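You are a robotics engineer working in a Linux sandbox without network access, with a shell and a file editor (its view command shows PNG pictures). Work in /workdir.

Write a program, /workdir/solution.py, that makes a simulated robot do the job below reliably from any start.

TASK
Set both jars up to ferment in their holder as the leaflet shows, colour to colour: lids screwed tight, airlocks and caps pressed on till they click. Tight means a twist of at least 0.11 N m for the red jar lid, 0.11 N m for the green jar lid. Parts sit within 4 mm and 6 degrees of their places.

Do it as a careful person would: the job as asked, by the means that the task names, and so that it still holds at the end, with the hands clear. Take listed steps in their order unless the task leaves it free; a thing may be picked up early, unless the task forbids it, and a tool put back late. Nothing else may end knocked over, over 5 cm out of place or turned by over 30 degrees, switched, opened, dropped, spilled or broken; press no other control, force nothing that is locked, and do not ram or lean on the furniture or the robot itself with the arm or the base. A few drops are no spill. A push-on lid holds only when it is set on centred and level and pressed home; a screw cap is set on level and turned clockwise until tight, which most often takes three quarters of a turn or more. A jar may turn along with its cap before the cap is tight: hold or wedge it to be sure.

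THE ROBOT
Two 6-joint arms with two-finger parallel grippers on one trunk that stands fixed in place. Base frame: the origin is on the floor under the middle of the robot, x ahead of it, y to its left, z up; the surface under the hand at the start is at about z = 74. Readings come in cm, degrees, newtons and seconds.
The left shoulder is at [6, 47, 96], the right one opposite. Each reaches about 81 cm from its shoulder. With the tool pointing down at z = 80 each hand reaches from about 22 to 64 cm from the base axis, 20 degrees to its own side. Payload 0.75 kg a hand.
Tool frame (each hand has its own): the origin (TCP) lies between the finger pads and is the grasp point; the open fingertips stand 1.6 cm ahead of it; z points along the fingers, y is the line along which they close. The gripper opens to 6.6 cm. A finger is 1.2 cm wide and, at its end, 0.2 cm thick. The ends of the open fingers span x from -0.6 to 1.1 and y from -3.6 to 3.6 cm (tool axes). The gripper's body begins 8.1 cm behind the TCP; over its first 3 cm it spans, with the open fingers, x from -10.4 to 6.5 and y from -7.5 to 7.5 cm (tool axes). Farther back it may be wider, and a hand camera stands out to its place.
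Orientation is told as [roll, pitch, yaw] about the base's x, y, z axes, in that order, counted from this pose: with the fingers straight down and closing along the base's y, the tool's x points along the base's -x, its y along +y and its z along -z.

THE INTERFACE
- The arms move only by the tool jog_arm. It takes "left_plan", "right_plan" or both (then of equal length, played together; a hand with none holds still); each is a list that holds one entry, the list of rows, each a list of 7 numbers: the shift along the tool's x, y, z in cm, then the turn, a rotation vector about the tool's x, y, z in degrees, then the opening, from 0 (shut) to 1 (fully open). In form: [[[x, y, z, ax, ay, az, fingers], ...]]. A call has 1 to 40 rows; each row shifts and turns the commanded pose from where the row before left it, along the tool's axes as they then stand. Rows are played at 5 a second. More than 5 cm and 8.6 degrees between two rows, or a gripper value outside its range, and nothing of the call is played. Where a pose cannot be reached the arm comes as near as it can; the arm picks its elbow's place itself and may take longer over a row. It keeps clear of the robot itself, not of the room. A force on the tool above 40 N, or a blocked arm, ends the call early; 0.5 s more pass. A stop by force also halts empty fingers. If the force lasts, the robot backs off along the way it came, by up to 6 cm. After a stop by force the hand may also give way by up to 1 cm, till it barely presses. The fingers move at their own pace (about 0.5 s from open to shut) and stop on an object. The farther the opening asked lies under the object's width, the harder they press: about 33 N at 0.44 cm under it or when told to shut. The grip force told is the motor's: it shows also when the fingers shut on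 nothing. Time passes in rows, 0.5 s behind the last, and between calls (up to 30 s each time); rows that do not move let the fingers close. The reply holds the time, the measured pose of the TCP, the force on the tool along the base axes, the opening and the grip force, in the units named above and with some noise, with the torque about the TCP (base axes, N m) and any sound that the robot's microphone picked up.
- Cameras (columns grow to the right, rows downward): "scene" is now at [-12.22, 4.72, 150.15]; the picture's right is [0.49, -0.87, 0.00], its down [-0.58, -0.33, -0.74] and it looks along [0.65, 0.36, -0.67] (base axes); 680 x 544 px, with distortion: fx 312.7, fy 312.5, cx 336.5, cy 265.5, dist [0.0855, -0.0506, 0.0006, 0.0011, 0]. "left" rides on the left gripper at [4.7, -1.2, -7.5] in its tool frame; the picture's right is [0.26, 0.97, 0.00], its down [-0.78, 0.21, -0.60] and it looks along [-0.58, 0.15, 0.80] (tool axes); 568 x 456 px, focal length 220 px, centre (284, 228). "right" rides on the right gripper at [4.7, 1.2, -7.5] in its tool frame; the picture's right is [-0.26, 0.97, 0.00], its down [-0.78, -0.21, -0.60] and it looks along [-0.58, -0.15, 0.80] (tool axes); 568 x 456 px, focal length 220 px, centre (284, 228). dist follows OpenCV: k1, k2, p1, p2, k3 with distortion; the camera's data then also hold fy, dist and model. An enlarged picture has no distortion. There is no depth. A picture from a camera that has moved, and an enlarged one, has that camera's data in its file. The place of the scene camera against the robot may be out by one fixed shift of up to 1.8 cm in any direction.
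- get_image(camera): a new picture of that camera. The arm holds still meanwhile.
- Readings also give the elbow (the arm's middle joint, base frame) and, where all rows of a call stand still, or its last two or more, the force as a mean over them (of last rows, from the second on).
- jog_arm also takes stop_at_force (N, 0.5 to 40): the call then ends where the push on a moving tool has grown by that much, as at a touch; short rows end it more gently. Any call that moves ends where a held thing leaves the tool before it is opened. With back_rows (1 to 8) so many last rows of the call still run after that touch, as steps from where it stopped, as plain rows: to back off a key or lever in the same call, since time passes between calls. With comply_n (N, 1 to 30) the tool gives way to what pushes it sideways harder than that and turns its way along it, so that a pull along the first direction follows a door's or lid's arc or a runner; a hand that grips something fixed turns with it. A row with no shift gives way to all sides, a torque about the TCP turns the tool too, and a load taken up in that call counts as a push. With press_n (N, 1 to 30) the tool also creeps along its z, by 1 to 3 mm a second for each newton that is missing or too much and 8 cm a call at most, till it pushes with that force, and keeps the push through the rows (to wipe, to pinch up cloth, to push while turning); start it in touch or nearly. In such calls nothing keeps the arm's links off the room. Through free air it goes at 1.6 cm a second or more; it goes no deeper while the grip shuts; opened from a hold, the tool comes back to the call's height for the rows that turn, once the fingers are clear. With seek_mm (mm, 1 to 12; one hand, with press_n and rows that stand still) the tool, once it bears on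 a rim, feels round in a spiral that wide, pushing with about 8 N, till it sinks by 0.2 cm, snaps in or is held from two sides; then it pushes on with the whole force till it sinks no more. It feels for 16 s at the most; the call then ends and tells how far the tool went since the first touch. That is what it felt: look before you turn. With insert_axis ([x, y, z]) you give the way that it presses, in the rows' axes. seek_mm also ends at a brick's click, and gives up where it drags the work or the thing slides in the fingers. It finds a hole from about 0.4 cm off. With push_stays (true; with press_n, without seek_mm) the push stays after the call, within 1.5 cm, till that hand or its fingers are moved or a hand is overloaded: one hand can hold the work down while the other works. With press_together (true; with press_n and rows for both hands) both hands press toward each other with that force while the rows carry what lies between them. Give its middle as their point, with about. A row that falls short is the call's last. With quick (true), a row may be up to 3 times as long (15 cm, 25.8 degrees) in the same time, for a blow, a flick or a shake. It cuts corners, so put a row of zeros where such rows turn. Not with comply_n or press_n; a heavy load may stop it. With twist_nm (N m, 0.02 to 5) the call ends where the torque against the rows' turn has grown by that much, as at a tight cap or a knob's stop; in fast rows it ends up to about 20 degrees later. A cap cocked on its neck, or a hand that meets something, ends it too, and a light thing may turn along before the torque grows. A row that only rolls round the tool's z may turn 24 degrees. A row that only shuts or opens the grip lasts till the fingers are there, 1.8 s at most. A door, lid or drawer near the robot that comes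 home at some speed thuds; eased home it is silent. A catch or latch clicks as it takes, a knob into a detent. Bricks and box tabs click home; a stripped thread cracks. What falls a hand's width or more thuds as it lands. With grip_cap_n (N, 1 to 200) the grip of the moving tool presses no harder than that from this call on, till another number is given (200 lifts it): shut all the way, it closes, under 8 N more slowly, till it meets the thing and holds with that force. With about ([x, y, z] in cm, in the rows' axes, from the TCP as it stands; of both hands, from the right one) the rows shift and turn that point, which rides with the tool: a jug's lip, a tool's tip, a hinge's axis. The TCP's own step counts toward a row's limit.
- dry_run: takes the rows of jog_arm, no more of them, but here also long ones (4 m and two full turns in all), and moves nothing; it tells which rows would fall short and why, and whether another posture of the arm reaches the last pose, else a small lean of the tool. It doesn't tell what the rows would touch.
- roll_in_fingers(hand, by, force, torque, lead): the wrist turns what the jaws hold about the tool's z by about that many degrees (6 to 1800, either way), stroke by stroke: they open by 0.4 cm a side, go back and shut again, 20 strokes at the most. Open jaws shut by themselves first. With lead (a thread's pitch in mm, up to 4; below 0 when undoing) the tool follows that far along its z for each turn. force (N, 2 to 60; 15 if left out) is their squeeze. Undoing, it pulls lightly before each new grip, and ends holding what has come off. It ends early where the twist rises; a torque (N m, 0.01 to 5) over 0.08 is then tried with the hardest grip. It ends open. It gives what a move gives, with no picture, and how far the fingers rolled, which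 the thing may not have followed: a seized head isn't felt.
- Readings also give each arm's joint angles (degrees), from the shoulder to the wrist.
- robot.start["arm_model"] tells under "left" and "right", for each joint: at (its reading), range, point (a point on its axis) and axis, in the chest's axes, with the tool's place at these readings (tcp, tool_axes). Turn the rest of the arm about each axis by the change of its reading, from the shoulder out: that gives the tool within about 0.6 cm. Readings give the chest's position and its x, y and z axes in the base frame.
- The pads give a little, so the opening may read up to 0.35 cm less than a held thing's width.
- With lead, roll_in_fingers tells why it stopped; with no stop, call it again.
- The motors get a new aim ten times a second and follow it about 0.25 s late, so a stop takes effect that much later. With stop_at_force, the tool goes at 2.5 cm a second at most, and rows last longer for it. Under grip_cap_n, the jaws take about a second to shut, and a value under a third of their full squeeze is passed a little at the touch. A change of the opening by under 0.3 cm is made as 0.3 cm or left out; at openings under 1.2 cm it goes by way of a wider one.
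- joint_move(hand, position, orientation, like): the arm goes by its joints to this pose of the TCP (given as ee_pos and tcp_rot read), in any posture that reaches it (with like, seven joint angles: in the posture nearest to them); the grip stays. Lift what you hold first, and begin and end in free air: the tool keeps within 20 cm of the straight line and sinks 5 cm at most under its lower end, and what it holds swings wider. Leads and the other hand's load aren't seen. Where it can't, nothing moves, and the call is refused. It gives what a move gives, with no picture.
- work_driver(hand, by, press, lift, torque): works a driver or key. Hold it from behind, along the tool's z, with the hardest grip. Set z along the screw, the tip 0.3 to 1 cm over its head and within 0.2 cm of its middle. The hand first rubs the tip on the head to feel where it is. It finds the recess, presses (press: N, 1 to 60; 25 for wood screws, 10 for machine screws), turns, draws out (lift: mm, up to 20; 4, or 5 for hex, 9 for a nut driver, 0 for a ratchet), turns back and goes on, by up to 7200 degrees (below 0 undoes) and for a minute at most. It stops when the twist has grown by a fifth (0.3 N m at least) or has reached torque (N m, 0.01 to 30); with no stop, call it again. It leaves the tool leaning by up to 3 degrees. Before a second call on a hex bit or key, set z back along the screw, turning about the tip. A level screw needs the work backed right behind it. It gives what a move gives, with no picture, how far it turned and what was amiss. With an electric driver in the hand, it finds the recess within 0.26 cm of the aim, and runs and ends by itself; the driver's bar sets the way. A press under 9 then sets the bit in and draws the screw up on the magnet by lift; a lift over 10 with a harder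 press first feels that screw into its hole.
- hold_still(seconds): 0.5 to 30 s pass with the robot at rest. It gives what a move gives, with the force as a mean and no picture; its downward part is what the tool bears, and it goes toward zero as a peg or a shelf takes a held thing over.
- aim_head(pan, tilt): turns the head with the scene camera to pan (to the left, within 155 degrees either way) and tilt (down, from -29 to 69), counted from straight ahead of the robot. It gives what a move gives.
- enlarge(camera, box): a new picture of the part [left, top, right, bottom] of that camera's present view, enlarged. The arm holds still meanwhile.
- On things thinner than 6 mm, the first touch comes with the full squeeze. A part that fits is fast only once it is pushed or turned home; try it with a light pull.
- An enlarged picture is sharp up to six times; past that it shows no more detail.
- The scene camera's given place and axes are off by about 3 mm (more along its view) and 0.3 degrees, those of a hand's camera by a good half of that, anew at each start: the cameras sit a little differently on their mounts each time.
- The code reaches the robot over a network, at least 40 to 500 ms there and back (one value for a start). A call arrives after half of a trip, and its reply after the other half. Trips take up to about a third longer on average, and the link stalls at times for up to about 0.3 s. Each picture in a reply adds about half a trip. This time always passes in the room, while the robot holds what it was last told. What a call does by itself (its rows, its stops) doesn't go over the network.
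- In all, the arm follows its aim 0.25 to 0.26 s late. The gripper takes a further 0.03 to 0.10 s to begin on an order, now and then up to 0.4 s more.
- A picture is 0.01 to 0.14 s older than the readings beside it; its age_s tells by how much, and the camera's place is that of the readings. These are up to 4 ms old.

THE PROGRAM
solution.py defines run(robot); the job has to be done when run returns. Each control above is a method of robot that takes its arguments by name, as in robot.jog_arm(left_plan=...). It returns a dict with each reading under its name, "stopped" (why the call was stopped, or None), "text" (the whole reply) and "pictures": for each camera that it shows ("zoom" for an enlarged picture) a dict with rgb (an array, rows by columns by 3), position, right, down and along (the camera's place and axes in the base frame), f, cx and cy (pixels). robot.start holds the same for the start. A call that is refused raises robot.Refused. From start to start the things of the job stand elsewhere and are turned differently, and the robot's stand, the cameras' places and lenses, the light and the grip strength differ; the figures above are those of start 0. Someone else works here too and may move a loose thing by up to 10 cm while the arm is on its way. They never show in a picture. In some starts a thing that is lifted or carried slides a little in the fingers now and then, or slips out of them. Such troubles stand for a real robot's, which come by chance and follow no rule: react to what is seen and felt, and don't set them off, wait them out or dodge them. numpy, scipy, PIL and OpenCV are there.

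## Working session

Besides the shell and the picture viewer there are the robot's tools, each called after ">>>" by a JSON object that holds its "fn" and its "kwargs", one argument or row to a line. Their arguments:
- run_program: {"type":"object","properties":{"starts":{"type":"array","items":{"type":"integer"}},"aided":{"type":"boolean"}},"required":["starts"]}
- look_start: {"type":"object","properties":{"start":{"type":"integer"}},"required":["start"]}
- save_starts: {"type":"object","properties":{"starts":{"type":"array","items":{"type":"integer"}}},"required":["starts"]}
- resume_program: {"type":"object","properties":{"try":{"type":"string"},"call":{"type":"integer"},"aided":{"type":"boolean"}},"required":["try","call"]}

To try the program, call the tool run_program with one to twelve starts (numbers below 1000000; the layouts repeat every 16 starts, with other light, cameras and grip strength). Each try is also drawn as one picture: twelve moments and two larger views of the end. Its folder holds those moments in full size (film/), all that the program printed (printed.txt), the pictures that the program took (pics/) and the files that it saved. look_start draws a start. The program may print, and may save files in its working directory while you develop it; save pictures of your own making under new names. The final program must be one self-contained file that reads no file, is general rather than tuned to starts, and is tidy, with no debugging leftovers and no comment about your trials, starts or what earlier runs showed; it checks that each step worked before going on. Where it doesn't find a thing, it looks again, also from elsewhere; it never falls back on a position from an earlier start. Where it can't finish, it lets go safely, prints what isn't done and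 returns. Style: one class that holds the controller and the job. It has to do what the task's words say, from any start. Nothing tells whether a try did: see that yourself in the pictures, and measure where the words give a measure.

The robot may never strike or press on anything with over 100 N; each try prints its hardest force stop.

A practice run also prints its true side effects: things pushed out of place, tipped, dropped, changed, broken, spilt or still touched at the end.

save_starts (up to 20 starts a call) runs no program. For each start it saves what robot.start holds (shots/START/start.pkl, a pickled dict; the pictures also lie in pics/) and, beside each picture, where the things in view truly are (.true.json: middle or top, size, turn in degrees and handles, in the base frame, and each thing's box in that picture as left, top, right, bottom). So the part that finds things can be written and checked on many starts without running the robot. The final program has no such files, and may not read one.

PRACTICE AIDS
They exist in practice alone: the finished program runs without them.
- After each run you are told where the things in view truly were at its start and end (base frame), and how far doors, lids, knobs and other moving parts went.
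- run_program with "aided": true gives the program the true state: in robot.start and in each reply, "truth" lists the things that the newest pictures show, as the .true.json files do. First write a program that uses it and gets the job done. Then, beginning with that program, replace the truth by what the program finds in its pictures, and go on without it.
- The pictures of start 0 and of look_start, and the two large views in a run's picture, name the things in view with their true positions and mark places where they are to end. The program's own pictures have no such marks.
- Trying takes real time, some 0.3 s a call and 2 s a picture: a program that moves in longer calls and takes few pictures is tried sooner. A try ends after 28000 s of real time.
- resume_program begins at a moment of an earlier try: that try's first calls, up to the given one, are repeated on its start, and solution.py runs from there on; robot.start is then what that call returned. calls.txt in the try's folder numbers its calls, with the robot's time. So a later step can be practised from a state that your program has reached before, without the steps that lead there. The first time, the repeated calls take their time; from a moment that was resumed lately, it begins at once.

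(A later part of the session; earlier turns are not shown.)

```bash
cd /workdir; cat dev/src/c_survey.py; cat dev/src/e_calib.py
```

```text
# ---------------------------------------------------------------- the map of the table

TABLE_AREA = (17.0, 90.0, -36.0, 72.0)
TABLE_MIDDLE = np.array([50.0, 15.0, TABLE])
REACH = 75.0


def mosaic(tiles):
    """Joins pictures from one place into a view that looks straight down, a millimetre to the pixel."""
    near, far, right, left = TABLE_AREA
    eye, size = tiles[0].eye, np.array([10 * (left - right), 10 * (far - near)], int)
    camera = Record(eye=eye, axes=np.array([[0.0, -1, 0], [-1, 0, 0], [0, 0, -1]]), f=10 * (eye[2] - TABLE),
                    centre=10 * np.array([left - eye[1], far - eye[0]]), size=size)
    ground = back_project(camera, np.indices(size[::-1]).reshape(2, -1).T[:, ::-1], TABLE)
    total, weights = 0.0, 1e-6
    for tile in tiles:
        pixels = np.clip(project(tile, ground), -9, 9999).reshape(size[1], size[0], 2).astype(np.float32)
        weight = np.clip(np.minimum(pixels, tile.size - 1 - pixels).min(2, keepdims=True), 0, 40) ** 2
        total = total + cv2.remap(tile.rgb, pixels, None, cv2.INTER_LINEAR) * weight
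        weights = weights + weight
    rgb = np.round(total / weights).astype(np.uint8)
    return make_view(camera, rgb, white_balance(rgb))


def resting(kind, colour, place, pitch=0, yaw=0):
    """A thing on the table with its middle over this place, its axis tipped by pitch towards yaw."""
    thing = make_thing(kind, colour, [place[0], place[1], TABLE], rotation(0, 0, yaw) @ rotation(0, pitch, 0))
    axis = thing.R[:, 2]
    lift = max(0, *[r * span(axis) - z * axis[2] for r, z in SHAPES[kind].profile])
    return moved(thing, lift * UP - height(thing) / 2 * axis * [1, 1, 0])


def all_round(kind, colour, place, pitch, step):
    """The ways for a thing to rest at this place and pitch, at yaws a step apart."""
    return [resting(kind, colour, place, pitch, yaw) for yaw in range(0, 360, step if pitch % 180 else 360)]


def spot(view, kind, colour, pitch=0, centre=TABLE_MIDDLE):
    """Looks all over a mosaic for a thing resting on the table; returns the fit that it confirms best."""
    turns, tint = kind in BLOCKS or pitch % 180 > 0, FILLING[colour] if kind == "jar" else colour or "pale"
    if kind in BLOCKS:
        marks = [("red", (-5.5, -4, 3)), ("green", (5.5, -4, 3))] if kind == "holder" else [("dark", (-3.5, 0, 2))]
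        forms = [(make_thing(kind, None, centre, rotation(0, 0, yaw)), tint, rotation(0, 0, yaw) @ at)
                 for tint, at in marks for yaw in range(0, 360, 6)]
    elif turns:
        forms = [(thing, tint, (point_on(thing, 1.5) if kind == "jar" else middle(thing)) - centre)
                 for thing in all_round(kind, colour, centre, pitch, 12)]
    else:
        marks = {"jar": [(0, 0, 7)], "float": [(0, 0, 3.1)]}.get(kind, [(-1.6, 0, 1.3), (1.6, 0, 1.3)])
        forms = [(resting(kind, colour, centre, pitch), tint, np.array(at)) for at in marks]
    seeds = {tint: 4 * np.argwhere((colour_map(view, tint) & ~view.hidden)[::4, ::4])[:, ::-1] for _, tint, _ in forms}
    guesses = []
    for thing, tint, at in forms:
        pixels = seeds[tint][::len(seeds[tint]) * len(forms) // 120000 + 1]
        shifts = back_project(view, pixels, TABLE + at[2]) - at - centre
        shifts = shifts[np.minimum(*[span(centre + shifts - shoulder) for shoulder in SHOULDER.values()]) < REACH]
        points, channels, weights = template(view, [thing], 70)
        flow = (shifts @ pixel_motion(view, points, centre)[..., :3].reshape(-1, 3).T).reshape(len(shifts), len(points), 2)
        cues = sample(view, 3 if turns else 1.5, (project(view, points) + flow).astype(np.float32), channels) * weights
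        scores = cues[:, channels < SLOPES].sum(1) * (0.1 + cues[:, channels >= SLOPES].sum(1))
        guesses += [(scores[i], thing, shifts[i]) for i in np.argsort(-scores)[:600 // len(forms)]]
    shortlist = []
    for _, thing, shift in sorted(guesses, key=lambda guess: -guess[0]):
        guess = moved(thing, shift)
        if len(shortlist) < 7 and all(span(guess.p - t.p) > 1.5 or abs(guess.R - t.R).max() > 0.4 for t in shortlist):
            shortlist.append(guess)
    spread = np.array([0.5, 0.5, 0, 0, 0, 7 * turns])
    return surest(fit(view, [guess], spread, middle(guess), tries=[1200]) for guess in shortlist)


def surest(results):
    return max(results, key=lambda result: result.quality, default=Record(quality=0.0))


def spot_from_hand(view, world, kind, colour):
    """Looks for a part that is not on the map in a picture from a hand camera."""
    flat = mosaic([view])
    for thing in world.things:
        hide(flat, silhouette(flat, thing, 2))
    centre = back_project(view, [view.centre], TABLE)[0]
    result = surest(spot(flat, kind, colour, pitch, centre) for pitch in SHAPES[kind].pitches)
    if result.quality < 0.45 or room_to(world, middle(result.thing)[None]) < 0.8:
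        return Record(quality=0.0)
    return fit(view, result.things, np.array([0.4, 0.4, 0.1, 0, 0, 4 * is_lying(result.thing)]), middle(result.thing))


def find_pose(views, part):
    """The way of resting, near where the part is mapped, that these close views confirm best.

    Either way up a part has much the same outline, so edges that show on its underside count extra.
    """
    options = []
    for pitch in SHAPES[part.kind].pitches:
        for guess in all_round(part.kind, part.colour, middle(part), pitch, 30):
            spread = np.array([0.8, 0.8, 0.15, 0, 0, 10 * is_lying(guess)])
            results = [fit(view, [guess], spread, middle(guess), tries=[1500]) for view in views]
            quality = np.mean([result.quality for result in results]) + 0.03 * (pitch == 180)
            options.append(Record(quality=quality, thing=surest(results).thing))
    return surest(options)


def find_leaflets(view):
    """The leaning sheets, as the two ends of their foot lines, and the part of the picture that they cover."""
    pale = cv2.morphologyEx(colour_map(view, "pale").astype(np.uint8), cv2.MORPH_CLOSE, np.ones((7, 7)))
    pale = cv2.morphologyEx(pale, cv2.MORPH_OPEN, np.ones((3, 3)))
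    pale[:40] = 0
    leaflets, covered = [], np.zeros(pale.shape, np.uint8)
    for contour in cv2.findContours(pale, cv2.RETR_EXTERNAL, cv2.CHAIN_APPROX_NONE)[0]:
        if cv2.contourArea(contour) < 6000 or contour[:, 0, 1].min() > 100:
            continue
        column, row = contour[::2, 0].T
        rim = back_project(view, contour[::2, 0], TABLE)
        ahead = (np.roll(rim, -4, 0) - np.roll(rim, 4, 0))[:, 1] < -1.2
        ahead &= view.cues[row, column, :SLOPES].max(1) > 240
        if ahead.sum() < 20:
            continue
        votes = []
        for yaw in np.arange(-25, 25, 0.5):
            depth = rim[ahead] @ heading(yaw)
            agree = (abs(depth[:, None] - depth) < 0.2).sum(1)
            votes.append((agree.max(), yaw, depth[agree.argmax()]))
        _, yaw, depth = max(votes)
        on_foot = rim[abs(rim @ heading(yaw) - depth) < 0.4] @ heading(yaw + 90)
        ends = np.array([depth * heading(yaw) + side * heading(yaw + 90) + TABLE * UP
                         for side in (on_foot.min(), on_foot.max())])
        leaflets.append(Record(foot=ends.mean(0), R=rotation(0, 0, yaw), half=np.ptp(on_foot) / 2))
        top = ends + LEAFLET.height * (UP + np.tan(np.radians(LEAFLET.lean)) * heading(yaw))
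        cv2.fillConvexPoly(covered, cv2.convexHull(project(view, np.vstack([ends, top])).astype(np.int32)), 1)
    return leaflets, cv2.dilate(covered, np.ones((5, 5))) > 0


def find_clutter(view, things):
    """Columns (x, y, top) of whatever else stands among or beyond the things: not wood, and not accounted for."""
    odd = ~colour_map(view, "wood") | colour_map(view, "bean") | (view.image.max(2) < 35)
    odd = cv2.morphologyEx((odd & ~view.hidden).astype(np.uint8), cv2.MORPH_OPEN, np.ones((5, 5)))
    odd = np.pad(cv2.dilate(odd, np.ones((9, 9))), 1)
    near, right, _ = np.min([thing.p for thing in things], axis=0)
    cells = np.array([(x, y, TABLE) for x in np.arange(max(near, 26), 80) for y in np.arange(right, TABLE_AREA[3])])
    top, solid = np.zeros(len(cells)), True
    for level in np.arange(0.0, 5.6, 0.5):
        column, row = np.clip(project(view, cells + level * UP) + 1.5, 0, view.size + 1).astype(int).T
        solid = solid & (odd[row, column] > 0)
        top[solid] = level
    return (cells + np.outer(top, UP))[top > 0.9]


def find_holder(view, earlier, stacked):
    """The holder; as jars in it may hide its labels, it is looked for together with them, first where it was."""
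    def fit_filled(holder, reach, tries):
        body = [holder] + [stack[0] for stack in stacked(holder).values() if stack]
        return fit(view, body, np.array([reach, reach, 0, 0, 0, 3 * reach]), middle(holder), tries=tries)

    results = [fit_filled(earlier.holder, 0.5, [1200])] if earlier else []
    if not results or results[0].quality < 0.6:
        spotted = spot(view, "holder", None)
        results += [fit_filled(spotted.thing, 0.5, [1200])] if spotted.quality else []
        results += [fit_filled(earlier.holder, 5, [9000] * 4)] if earlier else []
    if surest(results).quality < 0.45:
        raise RuntimeError("the holder is not to be seen")
    return surest(results).thing


def find_things(view, wanted, known, mirages, later):
    """Finds the wanted (kind, colour) things, first where they are known to have been.

    On a later look the others may have fallen over, and one that shows nowhere may only be hidden.
    mirages were taken for parts before, but proved from close by to be none.
    """
    order, things, unseen = ["jar", "lid", "airlock", "weight", "cap", "float"], [], []
    sought, rest = sorted(wanted, key=lambda entry: order.index(entry[0])), Record(**vars(view))

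    def keep(thing):
        things.append(thing)
        hide(view, silhouette(view, thing, 2))
        hide(rest, view.hidden)

    for mirage in mirages:
        hide(rest, silhouette(view, mirage, 0))
    for thing in known:
        result = fit(view, [thing], np.array([0.6, 0.6, 0, 0, 0, 5 * is_lying(thing)]), middle(thing))
        if result.quality > 0.68:
            keep(result.thing)
            sought.remove((thing.kind, thing.colour))
        else:
            unseen.append(thing)
    for kind, colour in sought:
        result = surest(spot(rest, kind, colour, pitch) for pitch in SHAPES[kind].pitches[:None if later else 1])
        same = [thing for thing in unseen if (thing.kind, thing.colour) == (kind, colour)]
        note(kind, colour, "q%.2f" % result.quality, result.quality and middle(result.thing), result.quality and round(pitch_of(result.thing)), len(same))
        if result.quality > (0.68 if same else 0.6):
            keep(result.thing)
        elif same:
            keep(same[0])
            unseen = [thing for thing in unseen if thing is not same[0]]
    rack = spot(view, "rack", None)
    if rack.quality > 0.6:
        keep(rack.thing)
    return things


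def read_table(view, wanted, known, earlier, stacked):
    """Finds the holder, the wanted (kind, colour) things, the leaflets and other clutter in the head's mosaic.

    known are the loose parts on the earlier such map, if any; stacked gives, for a holder, the parts that stand in it.
    """
    sag = earlier.sag if earlier else 0.0
    view.eye = view.eye - sag * UP
    hide(view, find_leaflets(view)[1])
    holder = find_holder(view, earlier, stacked)
    if not earlier:
        level = fit(view, [holder], [2, 2, 1.5, 0, 0, 3], middle(holder), tries=()).shift
        sag, holder, view.eye = level[2], moved(holder, level * [1, 1, 0]), view.eye - level[2] * UP
    table = Record(holder=holder, sag=sag, leaflets=earlier.leaflets if earlier else find_leaflets(view)[0])
    for thing in sum(stacked(holder).values(), []):
        hide(view, silhouette(view, thing, 3))
    table.mirages = earlier.mirages if earlier else []
    table.things = find_things(view, wanted, known, table.mirages, later=earlier is not None)
    hide(view, silhouette(view, holder, 2))
    table.clutter = find_clutter(view, table.things + [holder])
    table.ground = earlier.ground if earlier else [middle(thing) for thing in table.things + [holder]]
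    return table


# ---------------------------------------------------------------- the arms' own errors

# N m for each degree that a joint is held off its command.
STIFFNESS = np.radians([43, 265, 227, 10.4, 37, 10.4])
# How far off the joints' zeros, the arm's stand, and the hand camera's place and aim are likely to be.
ERROR_SIZES = np.array([1, 1, 1, 3, 3, 3] + [1.0] * 3 + [0.18] * 3 + [0.2] * 3)


def lag(arm, q, way):
    """How far friction leaves the joints from their command when they last went this way (0: at rest)."""
    bare, (shoulder, elbow) = loads(arm.name, q, 0.0)[0], loads(arm.name, q, weight_of(arm.held))
    rising = np.array([-0.12, 0.07 * bare - 0.22, -0.08, -0.24, -0.17, -0.2]) + arm.bias[0]
    falling = np.array([0.12, 0.26 * shoulder + 0.64, 0.3 * elbow - 0.15, 0.12, 0.28, 0.2]) + arm.bias[1]
    return (rising + falling) / 2 + way * (rising - falling) / 2


def yielding(arm, q, push):
    """How far the command has to lie beyond q for the tool to push down with this force."""
    return -push * np.degrees(forward(arm.name, q)[2][2]) / 100 / STIFFNESS


def step_to(arm, q):
    """The shift and turn, in the tool's axes, from the arm's command to these joints."""
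    (p0, R0), (p1, R1, _) = arm.command, forward(arm.name, q)
    return np.r_[(p1 - p0) @ R0, rotvec(R0.T @ R1)]


def viewpoints(arm, world, centres, count):
    """Joint angles, as unlike each other as may be, from which the hand camera sees many of the centres."""
    poses = []
    for centre in centres:
        for tilt, offset in ((5, 0), (10, -50), (10, 50), (28, -35), (28, 35), (42, 0), (42, -25), (42, 25)):
            R = tool_axes(bearing(centre - SHOULDER[arm.name]) + offset, tilt)
            q = joints_for(arm, centre * [1, 1, 0] + TABLE * UP - R @ [3, 0, 18 / np.cos(np.radians(tilt))], R)
            if joint_margin(q) > 6 and q[2] < 135 and abs(q[3]) < 100 and clearance(arm, world, q, FULL_OPENING) > 4:
                camera = hand_camera(arm, q)
                local = (centres - camera.eye) @ R
                seen = in_frame(camera, centres, 30) & (local[:, 0] > -0.45 * local[:, 2]) & (local[:, 2] < 40)
                poses.append((seen.sum(), q))
    poses = [q for seen, q in sorted(poses, key=lambda pose: -pose[0])[:len(poses) * 2 // 3]]
    chosen = poses[:1]
    while len(chosen) < min(count, len(poses)):
        chosen.append(max(poses, key=lambda q: min(np.linalg.norm((q - c) * [2, 2, 2, 1, 1, 1]) for c in chosen)))
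    return chosen[:1] + sorted(chosen[1:], key=lambda q: q[5])


def solve_errors(arm):
    """The errors of the arm that explain best where its camera has seen points of the map."""
    def misfit(scaled):
        trial = Record(**{**vars(arm), "errors": scaled * ERROR_SIZES})
        return np.concatenate([(project(hand_camera(trial, q), points) - pixels).ravel() / np.sqrt(len(points))
                               for q, points, pixels in arm.sightings] + [scaled / 2])

    return least_squares(misfit, arm.errors / ERROR_SIZES, loss="soft_l1", max_nfev=12).x * ERROR_SIZES


def frame_round(camera, points):
    """The box of the picture, in its own proportions, that holds the points."""
    pixels = np.clip(project(camera, points), 0, camera.size)
    size = camera.size * np.clip((np.ptp(pixels, axis=0) / camera.size).max(), 1 / 6, 1)
    corner = np.clip((pixels.min(0) + pixels.max(0) - size) / 2, 0, camera.size - size)
    return [int(round(value)) for value in (*corner, *(corner + size))]


def surroundings(thing, margin):
    return np.vstack([circle(radius(thing) + margin, z, 12)[0] for z in (-margin, height(thing) + margin)]) @ thing.R.T + thing.p
```

```bash
cd /workdir; cat dev/src/d_plan.py
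```

```text
# ---------------------------------------------------------------- grasps, clearance and routes

# level: where the pads take the part; floor: how low the fingertips may reach on it; width: the opening then;
# slack, release: how much wider the fingers open to take it and to let go of it; base: the kind of thing whose
# mouth takes it; gap: how far above that mouth its foot is lined up; play: how far aside it still goes in; and how
# far below the mouth its foot is when the hand has lowered it (reach) and in the end (seated).
PARTS = {
    "jar": Record(level=7.0, floor=0.0, width=5.83, slack=0.8, release=0.8,
                  base="holder", gap=2.3, play=0.2, reach=2.2, seated=2.2),
    "weight": Record(level=2.35, floor=1.5, width=1.35, slack=2.2, release=0.8,
                     base="jar", gap=2.2, play=0.17, reach=2.85, seated=3.27),
    "lid": Record(level=0.9, floor=0.1, width=5.64, slack=1.0, release=1.0,
                  base="jar", gap=2.8, play=0.11, reach=0.66, seated=1.27),
    "airlock": Record(level=3.6, floor=0.0, width=3.07, slack=1.3, release=1.5,
                      base="lid", gap=1.5, play=0.1, reach=1.0, seated=1.52),
    "float": Record(level=2.7, floor=2.1, width=1.8, slack=1.6, release=1.0,
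                    base="airlock", gap=1.8, play=0.2, reach=1.55, seated=4.05),
    "cap": Record(level=0.7, floor=0.1, width=3.87, slack=1.5, release=1.5,
                  base="airlock", gap=2.0, play=0.1, reach=0.65, seated=0.8),
}
# Where the pads take a part that has fallen over, and the slants from which a flat part falls upright.
FALLEN_LEVELS = {"jar": 5.5, "weight": 0.6, "lid": 0.8, "float": 2.4, "cap": 0.4}
SLANTS = [0, 25, 40, 55]
FULL_OPENING = 6.6
MOST_HEAVE = 11.15
PLATE = Record(front=17.0, top=83.3)
PARKED = {"left": np.array([28.0, 52.0, 110.0]), "right": np.array([28.0, -48.0, 110.0])}


def weight_of(held):
    return 3.3 if held and held.kind == "jar" else 0.0


def box_points(low, high):
    grid = np.stack(np.meshgrid(*[np.linspace(a, b, int((b - a) / 2.4) + 2) for a, b in zip(low, high)]), -1)
    grid = grid.reshape(-1, 3)
    return grid[((grid == low) | (grid == high)).any(1)]


# In the tool's frame: the finger rail, the motor, the bracket opposite the hand camera, and the hand camera.
HAND_BODY = np.vstack([box_points((-3, -7.5, -11), (2.5, 7.5, -8.1)), box_points((-3, -3.5, -23), (3, 3.5, -13)),
                       box_points((-10.4, -2.3, -13), (-4.5, 2.3, -8.1)), box_points((4, -2.3, -9.5), (6.5, 2.3, -7))])


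def finger_points(opening, side):
    back = np.array([0, 0.8, 1.6, 2.6, 3.6, 4.6, 5.6, 7.0, 8.5])
    half, thick = np.minimum(0.6 + 0.23 * back, 2.0), np.minimum(0.2 + 0.5 * back, 3.2)
    return np.vstack([np.c_[0.25 + edge * half, side * (opening / 2 + outer * thick), 1.6 - back]
                      for edge in (-1, 1) for outer in (0, 1)])


def pose_of(arm, q):
    """Where the tool truly is at these joint readings."""
    p, R, _ = forward(arm.name, q + arm.errors[:6])
    return p + arm.errors[6:9], R


def joints_for(arm, p, R):
    return inverse(arm.name, p - arm.errors[6:9], R) - arm.errors[:6]


def hand_camera(arm, q):
    p, R = pose_of(arm, q)
    return Record(eye=p + R @ (arm.lens.eye + arm.errors[9:12]), axes=arm.lens.axes @ (R @ rotation(*arm.errors[12:])).T,
                  f=arm.lens.f, centre=arm.lens.centre, size=arm.lens.size)


def make_hold(thing, tilt, level=None, overlap=1.0, slack=None):
    """A way to hold a thing: the fingers' angle to its axis, their opening, and the thing in the tool's frame."""
    part, R = PARTS[thing.kind], tool_axes(0, tilt).T
    level, width = level or part.level, part.width
    if has_fallen(thing):
        level, width = FALLEN_LEVELS[thing.kind], 2 * radius(thing) - 0.15
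        overlap = np.clip(point_on(thing, level)[2] - TABLE - 0.5, 0.3, overlap)
    elif not is_lying(thing):
        depth = level - part.floor - 0.7 * np.sin(np.radians(tilt))
        overlap = np.clip(depth / np.cos(np.radians(tilt)), 0.2, overlap)
    return Record(tilt=tilt, width=width, opening=min(width + (slack or part.slack), FULL_OPENING),
                  held=make_thing(thing.kind, thing.colour, [0.25, 0, 1.6 - overlap] - level * R[:, 2], R))


def actual_hold(arm):
    """The arm's hold, with the thing as it truly sits in the fingers."""
    return Record(**{**vars(arm.hold), "held": arm.held})


def grasp_pose(hold, thing, turn):
    """The tool pose that has the held thing where thing is; turn is the tool's angle round that thing's axis."""
    axis, tilt = thing.R[:, 2], hold.tilt - np.copysign(pitch_of(thing), hold.tilt)
    if is_lying(thing):
        R = rotation(*axis * turn) @ tool_axes(bearing(axis) + 180 * (hold.tilt < 0), tilt)
    else:
        R = tool_axes(turn, tilt)
    R = swing(R @ hold.held.R[:, 2], axis) @ R
    return thing.p - R @ hold.held.p, R


def aim_at(grasp, thing):
    p, R = grasp_pose(grasp.hold, thing, grasp.turn)
    return p + grasp.aside * R[:, 1], R


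def mouth_of(base, colour):
    if base.kind == "holder":
        return point_on(base, height(base)) + BLOCKS["holder"].pitch * base.R[:, 0] * (1 if colour == "green" else -1)
    return point_on(base, height(base))


def mouth_level(kind):
    """The height of the mouth that takes this kind of part."""
    base = Record(kind=PARTS[kind].base)
    return height(base) + (TABLE if base.kind == "holder" else mouth_level(base.kind) - PARTS[base.kind].seated)


def stack_up_to(holder, colour, last):
    """The parts of a colour, up to the given kind, as they are to stand in the holder."""
    things = {"holder": holder}
    for kind in list(PARTS)[:list(PARTS).index(last) + 1]:
        things[kind] = make_thing(kind, colour, mouth_of(things[PARTS[kind].base], colour) - PARTS[kind].seated * UP)
    return list(things.values())[1:]


def with_things(world, things):
    return Record(**{**vars(world), "things": things})


def without(world, part):
    return with_things(world, [thing for thing in world.things if thing is not part])


def stand_off(kind, R):
    """The way from a grasp back to where the hand camera has the thing well in view."""
    return (7.5 if kind == "jar" else 5.5) * R @ unit(unit(R[2] * [1, 0, 1]) - [-0.53, 0, 0.85])


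def distance(gaps):
    """Distance to a convex body from the distances to its faces."""
    return np.min(np.linalg.norm(np.maximum(gaps, 0), axis=0) + np.minimum(np.max(gaps, axis=0), 0), initial=20.0)


def room_to(world, points, ignore=()):
    """How far the points keep from everything that stands on the table."""
    rooms = [20.0]
    for thing in world.things:
        if not any(thing is other for other in ignore):
            local, half = (points - middle(thing)) @ thing.R, height(thing) / 2
            sides = (abs(local[:, :2]) - BLOCKS[thing.kind].size[:2]).T if thing.kind in BLOCKS else [span(local) - radius(thing)]
            rooms.append(distance([*sides, abs(local[:, 2]) - half]))
    for leaflet in world.leaflets:
        x, y, z = ((points - leaflet.foot) @ leaflet.R).T
        face = z * np.sin(np.radians(LEAFLET.lean)) - x * np.cos(np.radians(LEAFLET.lean))
        rooms.append(distance([face, abs(y) - leaflet.half, z - LEAFLET.height, x - LEAFLET.depth]))
    low = points[points[:, 2] < TABLE + 8]
    if len(low):
        near = world.clutter[(world.clutter > low.min(0) - [3, 3, 99]).all(1) & (world.clutter < low.max(0) + [3, 3, 99]).all(1)]
        offsets = low[:, None] - near
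        rooms.append(distance([span(offsets) - 0.4, offsets[..., 2]]))
    return min(rooms)


def clearance(arm, world, q, opening, touching=(), held=None):
    """Room to spare around the hand at these joints; its fingers and load may touch the listed things."""
    p, R = pose_of(arm, q)
    read_p, read_R, _ = forward(arm.name, q)
    body = HAND_BODY @ R.T + p
    tips = np.vstack([finger_points(opening, -1), finger_points(opening, 1)])
    if held:
        tips = np.vstack([tips] + [circle(radius(held), z, 10)[0] @ held.R.T + held.p for z in (0, height(held))])
    x, _, z = np.vstack([body - arm.errors[6:9], HAND_BODY @ read_R.T + read_p]).T
    tips = tips @ R.T + p
    return min(room_to(world, tips, touching) - 0.25, room_to(world, body) - 0.7, 0.6 + 8 * (tips[:, 2].min() - TABLE),
               body[:, 2].min() - TABLE - 0.7, distance([x - PLATE.front, z - PLATE.top]) - 0.8,
               span(body - SHOULDER[arm.name]).min() - 10, *[np.linalg.norm(q - balk) / 4 - 1.5 for balk in arm.balks])


def strain(arm, world, hold, pose, shifts, touching):
    """How awkward a pose and its neighbours are, from tight room and joints near their ends; inf if unusable."""
    path = [joints_for(arm, pose[0] + shift, pose[1]) for shift in shifts]
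    margin = min(map(joint_margin, path))
    if margin < 0 or np.ptp(path, axis=0).max() > 45:
        return np.inf
    room = min(clearance(arm, world, q, hold.opening, touching) for q in path)
    if room < -0.4:
        return np.inf
    wrist = (path[0][3] / 110) ** 2 + (path[0][5] / 160) ** 2
    return 3 * max(0, 1 - room) ** 2 + 30 * max(0, -room) + 2 * max(0, 1 - margin / 14) ** 2 + wrist


def plan_grasp(arm, world, thing, hold):
    """The easiest way to take a thing from the table, or to set it there, in this hold.

    A lying thing rolls to the middle as the fingers shut, so they may come down a little aside.
    """
    if is_lying(thing):
        choices = sorted(((turn / 20) ** 2 + 8 * aside ** 2, turn, aside)
                         for turn in (0, -14, 14, -28, 28, -38, 38) for aside in (0, -0.3, 0.3, -0.6, 0.6))
    else:
        choices = [(0.0, bearing(thing.p - SHOULDER[arm.name]) + offset, 0.0) for offset in range(-140, 141, 14)]
    best = Record(cost=np.inf, hold=hold)
    for cost, turn, aside in choices:
        if cost < best.cost:
            p, R = grasp_pose(hold, thing, turn)
            cost += strain(arm, world, hold, (p + aside * R[:, 1], R), [0, stand_off(thing.kind, R), 3 * UP], [thing])
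            best = cheapest([best, Record(cost=cost, arm=arm, hold=hold, turn=turn, aside=aside)])
    return best


def cheapest(options):
    return min(options, key=lambda option: option.cost, default=Record(cost=np.inf))


def plan_seating(arm, world, hold, mouth, touching):
    """The easiest turn at which to bring a part into its mouth; for a lid, with the arc to screw it through.

    A nearly straight arm can hardly steer the part, and its shoulder can hardly lift a jar.
    """
    kind, offsets = hold.held.kind, np.arange(-70, 71, 10)
    sink = PARTS[kind].reach if kind == "float" else PARTS[kind].seated
    turns = bearing(mouth - SHOULDER[arm.name]) + offsets
    poses = [grasp_pose(hold, make_thing(kind, None, mouth), turn) for turn in turns]
    costs = [strain(arm, world, hold, pose, [0, PARTS[kind].gap * UP, -sink * UP], touching) for pose in poses]
    for k, pose in enumerate(poses):
        q = joints_for(arm, *pose)
        heave = loads(arm.name, q, weight_of(hold.held))[0] / MOST_HEAVE
        costs[k] += (offsets[k] / 50) ** 2 + (max(70 - q[2], 0) / 15) ** 2 + (18 * max(heave - 0.95, 0)) ** 2
    best = int(np.argmin(costs))
    plan = Record(cost=costs[best], hold=hold, turn=turns[best])
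    if kind == "lid" and plan.cost < np.inf:
        usable = [strain(arm, world, hold, pose, [0, -sink * UP], touching) < 5 for pose in poses] + [False]
        first = last = best
        while usable[first - 1] and first > best - 5:
            first -= 1
        while usable[last + 1] and last < best + 5:
            last += 1
        plan.arc = turns[last], turns[first]
        plan.cost += 20 / (last - first) if last - first >= 3 else np.inf
    return plan


def plan_seatings(arm, world, part, mouth, stack, tried=()):
    """Seatings at the tilts that let the hand camera see both the part and its mouth, the easiest first."""
    tilts = {50: 1.5, 55: 0.3, 60: 0.0, 65: 0.3, 70: 1.5, 75: 4.0} if part.kind == "airlock" else {
        15: 3.0, 20: 0.7, 25: 0.0, 30: 0.2, 35: 0.8, 40: 1.8, 45: 4.0}
    plans = [plan_seating(arm, world, make_hold(part, tilt), mouth, stack + [part]) for tilt in tilts]
    for plan in plans:
        plan.cost += tilts[plan.hold.tilt] + 2 * tried.count(plan.hold.tilt)
    return sorted([plan for plan in plans if plan.cost < np.inf], key=lambda plan: plan.cost)


def plan_direct(arm, world, part, seatings):
    """The best pair of a grasp and one of the seatings that goes with it."""
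    grasps = [plan_grasp(arm, world, part, seating.hold) for seating in seatings]
    return cheapest([Record(cost=grasp.cost + seating.cost, grasp=grasp, seating=seating)
                     for grasp, seating in zip(grasps, seatings)])


def ferry_grasps(arms, world, part):
    """The easiest few ways for either arm to take a part that only has to be set down again."""
    if is_lying(part):
        holds = [make_hold(part, side * tilt, level, 0.45, 1.0)
                 for side in (1, -1) for tilt in (42, 55, 70, 90, 110, 125, 138) for level in (4.0, 5.8)]
    else:
        holds = [make_hold(part, tilt) for tilt in (0, 12, 25, 35, 42, 48)]
    grasps = [plan_grasp(arm, world, part, hold) for arm in arms.values() for hold in holds]
    for grasp in grasps:
        grasp.cost += ((abs(grasp.hold.tilt) - 90 * is_lying(part)) / 35) ** 2
    return sorted([grasp for grasp in grasps if grasp.cost < np.inf], key=lambda grasp: grasp.cost)[:4]


def free_places(world, part, pitch):
    """Ways to lay the part down at this pitch among the other things, the roomiest and handiest first."""
    ground = cv2.convexHull(np.array([p[:2] for p in world.ground], np.float32))
    size, places = max(radius(part), height(part) / 2 * (pitch > 0)), []
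    for place in np.array([(x, y, TABLE) for x in range(28, 62, 3) for y in range(-12, 46, 3)], float):
        room = room_to(world, place + np.outer([0.5, 4], UP), [part]) - size
        inside = cv2.pointPolygonTest(ground, tuple(place[:2]), True)
        if room > 1.2 and inside > 0.5:
            distance_off = abs(span(place - SHOULDER["left"]) - 47)
            places.append((distance_off / 6 - min(room, 4.5) - min(inside, 4) / 2, tuple(place)))
    return [all_round(part.kind, part.colour, place, pitch, 30) for _, place in sorted(places)]


def release_pose(hold):
    """The pitch and the height at which to let go of what is held so, and what that costs.

    The part is to come as near to its usual pose as the table lets the hand turn it.
    """
    part = hold.held
    pitches = SLANTS if 2 * radius(part) > height(part) else SHAPES[part.kind].pitches[:2]
    for pitch in pitches:
        p, R = grasp_pose(hold, resting(part.kind, part.colour, TABLE_MIDDLE, pitch), 0)
        lift = max(0.0, TABLE + 1 - (HAND_BODY @ R.T + p)[:, 2].min())
        if lift < 0.3:
            break
    return Record(pitch=pitch, lift=lift, cost=(pitch - pitches[0]) / 10 + 2 * lift)


def plan_release(arm, world, hold):
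    """A way to set down what is held so, and the spot for it."""
    pose, options = release_pose(hold), []
    for spots in free_places(world, hold.held, pose.pitch)[:40]:
        for spot in [moved(spot, pose.lift * UP) for spot in spots]:
            release = plan_grasp(arm, world, spot, hold)
            options.append(Record(cost=release.cost + pose.cost, release=release, spot=spot))
        if sum(option.release.cost < 6 for option in options) > 3:
            break
    return cheapest(options)


def plan_righting(arms, world, part):
    """Plans to take a fallen part in a hold in which it can be set down upright, or more nearly so."""
    tilts = round(pitch_of(part)) - np.array([12, 22, 30, 36, 42, 48])
    holds = [make_hold(part, side * tilt) for side in (1, -1) for tilt in tilts]
    grasps = [plan_grasp(arm, world, part, hold) for arm in arms.values() for hold in holds]
    rest, plans = without(world, part), []
    for grasp in sorted(grasps, key=lambda grasp: grasp.cost + release_pose(grasp.hold).cost)[:4]:
        if grasp.cost < np.inf:
            plans.append(plan_release(grasp.arm, rest, grasp.hold))
            plans[-1].grasp = grasp
            plans[-1].cost += grasp.cost
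    return cheapest(plans)


def plan_ferry(arm, world, part, grasps, seatings):
    """Plans to move a part, by one of the grasps, to a place from which this arm can seat it."""
    rest, best, tried = without(world, part), Record(cost=np.inf), 0
    for spots in free_places(world, part, SHAPES[part.kind].pitches[0]) if grasps else []:
        if min(span(spots[0].p - SHOULDER[grasp.arm.name]) for grasp in grasps) > 68:
            continue
        for spot in spots:
            onward = plan_direct(arm, rest, spot, seatings[:2]).cost
            for grasp in grasps:
                if onward + grasp.cost < best.cost:
                    release = plan_grasp(grasp.arm, rest, spot, grasp.hold)
                    best = cheapest([best, Record(cost=onward + grasp.cost + release.cost, grasp=grasp, release=release, spot=spot)])
        tried += best.cost < np.inf
        if tried >= 6:
            break
    return best


def raised(arm, q, level):
    """Joints that have the tool as at q but up at level, drawn in as far as the arm's reach asks."""
    p, R = pose_of(arm, q)
    if p[2] >= level:
        return q
    inward = -heading(q[0])
    for pull in np.arange(0, 25, 1.0):
        high = joints_for(arm, np.r_[p[:2], level] + pull * inward, R)
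        if high[2] > JOINT_LOW[2]:
            break
    if high[4] < JOINT_LOW[4] or abs(high - q)[[3, 5]].max() > 70:
        high = q - [0, np.degrees((level - p[2]) / span(p - SHOULDER[arm.name])), 0, 0, 0, 0]
    return high


def between(a, b, count):
    return [a + (b - a) * share for share in np.arange(1, count + 1) / count]


def plan_route(arm, world, start, goal, touching, room, floor):
    """The lowest way up, across (above floor) and down, as joint angles, that keeps the hand and its load clear."""
    lowest, options = min(pose_of(arm, q)[0][2] for q in (start, goal)), []
    for level in np.arange(np.clip(lowest, floor, 113), 114, 3):
        up, down = raised(arm, start, level), raised(arm, goal, level)
        across = [up, down]
        if arm.held and arm.held.kind == "jar":
            for _ in range(2):
                for k in range(len(across) - 1, 0, -1):
                    p, R = pose_of(arm, (across[k - 1] + across[k]) / 2)
                    level_q = joints_for(arm, p, swing(R @ arm.held.R[:, 2], UP) @ R)
                    if joint_margin(level_q) > 0 and abs(level_q - across[k]).max() < abs(up - down).max() + 10:
                        across.insert(k, level_q)
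        legs = [(start, up, 0.0)] + [(a, b, room) for a, b in zip(across, across[1:])] + [(down, goal, 0.0)]
        spare = min(clearance(arm, world, q, arm.opening, () if wanted else touching, arm.held) - wanted
                    for a, b, wanted in legs for q in between(a, b, int(abs(b - a).max() / 4) + 2)[:-1])
        options.append((min(spare, 0.0) - level / 200, [start, *across, goal]))
        if spare >= 0:
            break
    return max(options, key=lambda option: option[0])[1]
```

```bash
cd /workdir; sed -n 1,350p dev/src/f_job.py
```

```text
# ---------------------------------------------------------------- the controller and the job

TIGHT = 0.11
WAIST_PLAY = 0.2
RUN_UP = np.array([0.4, 1.0, 1.5])
NUDGES = [0.0, 0.0, -0.07, 0.07, 0.0, -0.13, 0.13]
CLICKING = ("airlock", "cap")
FINGERTIP = np.array([0.85, 0.0, 1.6])
RIM_OPENING = 2.8
ATTEMPTS = 8


class Fermenter:
    """Drives the arms through the leaflet's steps; a step that goes wrong raises RuntimeError and is tried anew."""

    def __init__(self, robot):
        self.robot, self.reading = robot, robot.start
        self.arms = {name: Record(name=name, aim=None, command=None, opening=FULL_OPENING, held=None, hold=None,
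                                  lens=None, gains=None, errors=np.zeros(15), sightings=[], bias=np.zeros((2, 6)), balks=[],
                                  side=1) for name in SHOULDER}
        self.left = self.arms["left"]
        self.world, self.holder, self.loose, self.stacks = None, None, [], {colour: [] for colour in FILLING}
        self.step, self.done, self.clicked, self.troubled = None, [], False, True

    # ---- moving

    def take_over(self, arm):
        """Makes the arm's command the pose in which it stands."""
        arm.aim = self.joints(arm)
        arm.command = p, R = forward(arm.name, arm.aim)[:2]
        if arm.lens is None:
            arm.lens = camera_of(self.robot.start["pictures"][arm.name])
            arm.lens.eye, arm.lens.axes = (arm.lens.eye - p) @ R, arm.lens.axes @ R
        with suppress(self.robot.Refused):
            self.reading = self.robot.joint_move(hand=arm.name, position=self.reading[arm.name + "_ee_pos"],
                                                 orientation=self.reading[arm.name + "_tcp_rot"])

    def joints(self, arm):
        R = Rotation.from_euler("xyz", self.reading[arm.name + "_tcp_rot"], degrees=True).as_matrix() @ TOOL_DOWN
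        return inverse(arm.name, np.array(self.reading[arm.name + "_ee_pos"]), R)

    def pose(self, arm):
        return pose_of(arm, self.joints(arm))

    def command(self, arm, aims):
        """Plays rows that take the arm's command through these joint angles."""
        rows, grip = [], 0.0 if arm.held else arm.opening / FULL_OPENING
        for aim in aims:
            step = step_to(arm, aim)
            for q in between(arm.aim, aim, int(max(np.linalg.norm(step[:3]) / 4.5, np.linalg.norm(step[3:]) / 8)) + 1):
                (p, R), row = arm.command, np.round(step_to(arm, q), 2)
                arm.aim, arm.command = q, (p + R @ row[:3], R @ rotation(*row[3:]))
                rows.append([*row.tolist(), grip])
        for first in range(0, len(rows), 40):
            self.reading = self.robot.jog_arm(**{arm.name + "_plan": [rows[first:first + 40]]})
            self.clicked |= "snap" in self.reading["text"] or "click" in self.reading["text"]
            short = [told for name, told in self.reading.items() if "out of reach" in name]
            if short:
                arm.balks.append(self.joints(arm))
            if short or self.reading["stopped"]:
                reason = self.reading["stopped"] or short[0]
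                self.take_over(arm)
                raise RuntimeError(f"the {arm.name} arm was stopped: {reason}")
        if arm.held and not self.grips(arm):
            raise RuntimeError(f"the {name_of(arm.held)} is not between the fingers")

    def grips(self, arm):
        return abs(self.reading[arm.name + "_opening"] - arm.hold.width) < 0.5

    def move(self, arm, path, push=0.0, learn=0.0):
        """Takes the joints along the path, allowing for their friction and for a downward push of the tool.

        With learn, that share of the error at the end goes into the model of the friction.
        """
        start = last = self.joints(arm)
        push -= weight_of(arm.held)
        way, aims = np.zeros(6), []
        for q in path:
            turning = abs(q - last) > 0.04
            way, last = np.where(turning, np.sign(q - last), way), np.where(turning, q, last)
            aims += [at - lag(arm, at, way) + yielding(arm, at, push) for at in ([q] if aims else [start, q])]
        self.command(arm, aims + aims[-1:])
        reached = self.joints(arm)
        error = np.clip(reached - path[-1], -0.6, 0.6) * ((reached - start) * way > 0.3)
        arm.bias += learn * error * [way > 0, way < 0]

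    def slide(self, arm, p, R, step=1.0, **options):
        """Moves the tool along a straight line."""
        p0, R0 = self.pose(arm)
        turn = rotvec(R @ R0.T)
        shares = between(0, 1, int(max(np.linalg.norm(p - p0) / step, np.linalg.norm(turn) / 4)) + 1)
        self.move(arm, [joints_for(arm, p0 + (p - p0) * s, rotation(*turn * s) @ R0) for s in shares], **options)

    def shift(self, arm, offset, **options):
        p, R = self.pose(arm)
        self.slide(arm, p + offset, R, **options)

    def creep(self, arm, offset):
        """Shifts the tool a little, as nearly by offset as can be done without turning shoulder or elbow back.

        The arm follows small shifts smoothly but small turns only in jerks, and a joint that turns back sticks.
        """
        p, R, _ = forward(arm.name, arm.aim)
        J = wrist_motion(arm.name, arm.aim)
        waist, _, elbow = np.linalg.solve(J, offset)
        if waist * arm.side < -0.05:
            arm.side, waist = -arm.side, waist / 2 - WAIST_PLAY * arm.side
        elbow = np.clip(elbow, 0.0, offset[2] / J[2, 2])
        shift = J @ [arm.side * max(waist * arm.side, 0.0), (offset[2] - J[2, 2] * elbow) / J[2, 1], elbow]
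        self.command(arm, [inverse(arm.name, p + share * shift, R) for share in (0.5, 1, 1)])

    def swing_through(self, arm, corners):
        """Moves from corner to corner by the joints, easing in and out."""
        path = []
        for a, b in zip(corners, corners[1:]):
            count = int(np.linalg.norm((b - a) * [1, 1, 1, 0.4, 0.5, 0.4]) / (2.5 if arm.held else 3.5)) + 2
            path += [a + (b - a) * np.sin(angle) ** 2 for angle in between(0, np.pi / 2, count) if abs(b - a).max() > 0.1]
        self.move(arm, path + corners[-1:], learn=0.3)

    def travel(self, arm, goal, touching=()):
        """Moves round what is on the map; after a trouble, high enough for a jar that may stand anywhere."""
        room = 1.5 if arm.held else 3.5
        floor = (TABLE + 16 + (arm.held is not None and height(arm.held))) * self.troubled
        self.swing_through(arm, plan_route(arm, self.world, self.joints(arm), goal, touching, room, floor))

    def park(self, arm):
        start, place = self.joints(arm), PARKED[arm.name]
        goal = inverse(arm.name, place, tool_axes(bearing(place - SHOULDER[arm.name]), 25 * (arm.held is not None)))
        if abs(goal - start).max() < 3:
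            return
        if self.world:
            self.travel(arm, goal)
        else:
            self.swing_through(arm, [start, start - [0, 6, 0, 0, 0, 0], goal])

    def set_fingers(self, arm, opening):
        arm.held, arm.opening = None, opening
        self.command(arm, [arm.aim])

    # ---- seeing

    def survey(self):
        """Maps the table with the head camera, the arms being out of its way."""
        for arm in self.arms.values():
            self.park(arm)
        self.reading = self.robot.aim_head(pan=15, tilt=50)
        camera = camera_of(self.robot.get_image(camera="scene")["pictures"]["scene"])
        corners = project(camera, np.array([(x, y, TABLE) for x in (19, 50, 82) for y in (-32, 15, 64)] + [(78, 60, 87)]))
        low, high, tile = np.maximum(corners.min(0) - 8, 0), np.minimum(corners.max(0) + 8, camera.size), np.array([200, 160])
        columns, rows = (np.linspace(a, b - size, int(np.ceil((b - a - 20) / (size - 20)))).astype(int).tolist()
                         for a, b, size in zip(low, high, tile))
        tiles = [camera_of(self.robot.enlarge(camera="scene", box=[x, y, x + 200, y + 160])["pictures"]["zoom"])
                 for x in columns for y in rows]
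        absent = sum(self.stacks.values(), [arm.held for arm in self.arms.values() if arm.held])
        wanted = [(kind, own_colour(kind, colour)) for kind in PARTS for colour in FILLING]
        for thing in absent:
            wanted.remove((thing.kind, thing.colour))
        table = read_table(mosaic(tiles), wanted, self.loose, self.world, self.stacked)
        self.loose = [thing for thing in table.things if thing.kind in PARTS]
        self.holder, self.stacks = table.holder, self.stacked(table.holder)
        table.things = sum(self.stacks.values(), [table.holder] + table.things)
        self.world = table
        note("loose", [name_of(thing) for thing in self.loose])

    def stacked(self, holder):
        """The parts that are in place, as they stand if the holder is here."""
        return {colour: [moved(thing, (mouth_of(holder, colour) - stack[0].p) * [1, 1, 0]) for thing in stack]
                for colour, stack in self.stacks.items()}

    def forget(self, part):
        """Takes a part off the map."""
        for things in (self.world.things, self.loose, *self.stacks.values()):
            things[:] = [thing for thing in things if thing is not part]

    def look(self, arm, points=None):
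        """A view from the hand camera, enlarged round the points, with the fingers taken out."""
        self.reading = self.robot.hold_still(seconds=0.5)
        q = self.joints(arm)
        camera = hand_camera(arm, q)
        box = [0, 0, *map(int, camera.size)] if points is None else frame_round(camera, points)
        picture = self.robot.enlarge(camera=arm.name, box=box)["pictures"]["zoom"]
        told = camera_of(picture)
        camera.f, camera.centre, camera.size, camera.q = told.f, told.centre, told.size, q
        view = make_view(camera, picture["rgb"], white_balance(picture["rgb"]) if arm.gains is None else arm.gains)
        p, R = pose_of(arm, q)
        fingers = [hull_mask(view, finger_points(self.reading[arm.name + "_opening"], side) @ R.T + p, int(view.f / 40))
                   for side in (-1, 1)]
        grey = np.ptp(view.image, axis=2) < 14 + 0.12 * view.image.max(2)
        dark = cv2.morphologyEx(((view.image.max(2) < 85) & grey).astype(np.uint8), cv2.MORPH_OPEN, np.ones((3, 3)))
        hide(view, cv2.dilate(dark * (fingers[0] | fingers[1]), np.ones((7, 7))) > 0)
        return view

    def calibrate(self, arm):
        """Learns how far the arm truly is from its readings, by looking at the mapped things from all sides."""
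        gains = []
        for q in viewpoints(arm, self.world, np.array([middle(thing) for thing in self.world.things]), 8):
            self.travel(arm, q)
            view = self.look(arm)
            gains.append(white_balance(view.rgb))
            near = [thing for thing in self.world.things
                    if np.linalg.norm(thing.p - view.eye) < 45 and in_frame(view, middle(thing)[None], 0)[0]]
            doubt = 1 / (1 + len(arm.sightings)) ** 0.7
            result = fit(view, near, doubt * np.array([1.5, 1.5, 1.5, 4, 4, 4]), view.eye, tries=[int(9000 * doubt)] * 2)
            if result.quality > 0.5:
                points = np.vstack([outline(thing, view.eye)[0][::6] for thing in near])
                seen = (points - view.eye) @ result.turn.T + view.eye + result.shift
                arm.sightings.append((view.q, points[shows(view, seen)], project(view, seen[shows(view, seen)])))
                arm.errors = solve_errors(arm)
        arm.gains = np.median(gains, axis=0)
        if len(arm.sightings) < 4:
            arm.errors, arm.sightings = np.zeros(15), []
            raise RuntimeError(f"the {arm.name} hand's camera does not see what the head saw")

    def use(self, arm):
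        """Makes an arm ready for work, the other being out of its way."""
        for other in self.arms.values():
            if other is not arm:
                self.park(other)
        if not arm.sightings:
            self.calibrate(arm)

    def scout(self, kind, colour):
        """Looks all over the table, with one hand camera after the other, for a part that the head does not see."""
        places = np.array([(x, y, TABLE) for x in range(26, 70, 10) for y in range(-20, 56, 10)])
        for arm in self.arms.values():
            self.use(arm)
            for q in viewpoints(arm, self.world, places, 8):
                self.travel(arm, q)
                view = self.look(arm)
                result = spot_from_hand(view, self.world, kind, colour)
                if result.quality > 0.62:
                    self.loose.append(result.thing)
                    self.world.things.append(result.thing)
                    return [result.thing]
        raise RuntimeError(f"no {name_of(Record(kind=kind, colour=colour))} is to be seen")

    def find(self, arm, thing):
        """Looks closely at a thing that should rest in view and puts its place right; returns the correction."""
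        view = self.look(arm, surroundings(thing, 1.5))
        result = fit(view, [thing], np.array([0.5, 0.5, 0.15, 0, 0, 4 * is_lying(thing)]), middle(thing))
        if result.quality < 0.55:
            self.forget(thing)
            raise RuntimeError(f"the {name_of(thing)} is not where it was")
        thing.p, thing.R = result.thing.p, result.thing.R
        return np.linalg.norm(result.shift)

    def inspect(self, part):
        """Looks at a part from several sides, to tell which way up it has come to rest."""
        arm, views = self.arms["left" if part.p[1] > 0 else "right"], []
        self.use(arm)
        for q in viewpoints(arm, self.world, middle(part)[None], 3):
            self.travel(arm, q)
            views.append(self.look(arm, surroundings(part, 2.5)))
        if views:
            result = find_pose(views, part)
            note("pose", "q%.2f" % result.quality, "pitch %.0f" % pitch_of(result.thing), middle(result.thing))
            if result.quality < (0.6 if part.kind == "jar" else 0.66):
                self.forget(part)
                self.world.mirages.append(part)
                raise RuntimeError(f"the {name_of(part)} is not where it seemed to be")
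            part.p, part.R = result.thing.p, result.thing.R

    def measure(self, close=False):
        """Finds, in one picture, how the held part sits in the fingers and where the mouth for it is.

        From close above, the part hides most of the mouth, and the picture mainly tells its place to the side.
        """
        arm, base = self.left, self.base()
        held = moved(arm.held, *self.pose(arm))
        rim = self.mouth() + circle(radius(base) + 0.8 if base.kind in SHAPES else 5.5, -0.8 - 2 * close, 12)[0]
        view = self.look(arm, np.vstack([surroundings(held, 0.6), rim]))
        p, R = pose_of(arm, view.q)
        held, yaw = moved(arm.held, p, R), bearing(R[:, 1]) - 90
        result = fit(view, [held], np.array([0.15, 0.12, 0.15, 1, 1, 0]), p + R[:, 2], yaw)
        slid = fit(view, [held], np.array([0.6, 0.15, 0.6, 2, 7, 0]), p + R[:, 2], yaw, [3000] * 2)
        if slid.merit > result.merit + 0.06:
            note("slid")
            result = slid
        if result.quality < 0.45:
            raise RuntimeError(f"the {name_of(held)} does not sit in the fingers as it should")
        arm.held = moved(result.thing, -p @ R, R.T)
        hide(view, silhouette(view, result.thing, 4))
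        ray = self.mouth() - view.eye
        start = ray * (mouth_level(held.kind) - self.mouth()[2]) / ray[2] * (not close)
        spread = [0.02, 0.15, 0.02, 0, 0, 0] if close else [0.4, 0.4, 0.13, 0.5, 0.5, base.kind == "holder"]
        result = fit(view, [moved(base, start)], np.array(spread), self.mouth() + start, yaw)
        if result.quality > 0.48:
            for thing in self.stack() or [base]:
                thing.p = thing.p + start + result.shift
        elif not close:
            raise RuntimeError(f"the {name_of(base)} is not where it was")

    def check(self):
        """Makes sure that the part put in last is there; returns it as seen."""
        part = self.stack()[-1]
        view = self.look(self.left, surroundings(part, 2.5))
        result = fit(view, [part], np.array([0.3, 0.3, 0.3, 3, 3, 0]), middle(part))
        if result.quality < (0.37 if part.kind == "float" else 0.55) or result.shift[2] > 0.8:
            self.forget(part)
            raise RuntimeError(f"the {name_of(part)} is not in its place")
        return result.thing

    # ---- the step in hand

    def stack(self):
        return self.stacks[self.step.colour]

    def base(self):
        """The thing whose mouth takes the part."""
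        return next(thing for thing in [self.holder] + self.stack() if thing.kind == PARTS[self.step.kind].base)

    def mouth(self):
        return mouth_of(self.base(), self.step.colour)

    def miss(self):
        """The way from the held part's foot sideways to the line that it is to come down, and up to the mouth."""
        p, R = self.pose(self.left)
        way = self.mouth() + self.step.nudge - p - R @ self.left.held.p
        return way + self.step.slant * max(-way[2], 0)

    def depth(self):
        return self.miss()[2]

    def is_in(self):
        return any(thing.kind == self.step.kind for thing in self.stack())

    def is_lost(self):
        """Whether the map lacks a part such as the step needs."""
        colour = own_colour(self.step.kind, self.step.colour)
        return sum((t.kind, t.colour) == (self.step.kind, colour) for t in self.world.things) < (1 if colour else 2)

    def enter(self):
        """Maps the step's part as being in its place."""
        kind, colour = self.step.kind, self.step.colour
        part = make_thing(kind, own_colour(kind, colour), self.mouth() - PARTS[kind].seated * UP)
        self.stack().append(part)
        self.world.things.append(part)
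        self.step.turned, self.step.twists, self.step.tight = 0.0, [], False
        return part

    # ---- fetching

    def take_hold(self, part, grasp):
        arm = grasp.arm
        self.set_fingers(arm, grasp.hold.opening)
        p, R = aim_at(grasp, part)
        back = stand_off(part.kind, R)
        self.travel(arm, joints_for(arm, p + back, R))
        if self.find(arm, part) > 0.6:
            self.slide(arm, aim_at(grasp, part)[0] + back, R)
```

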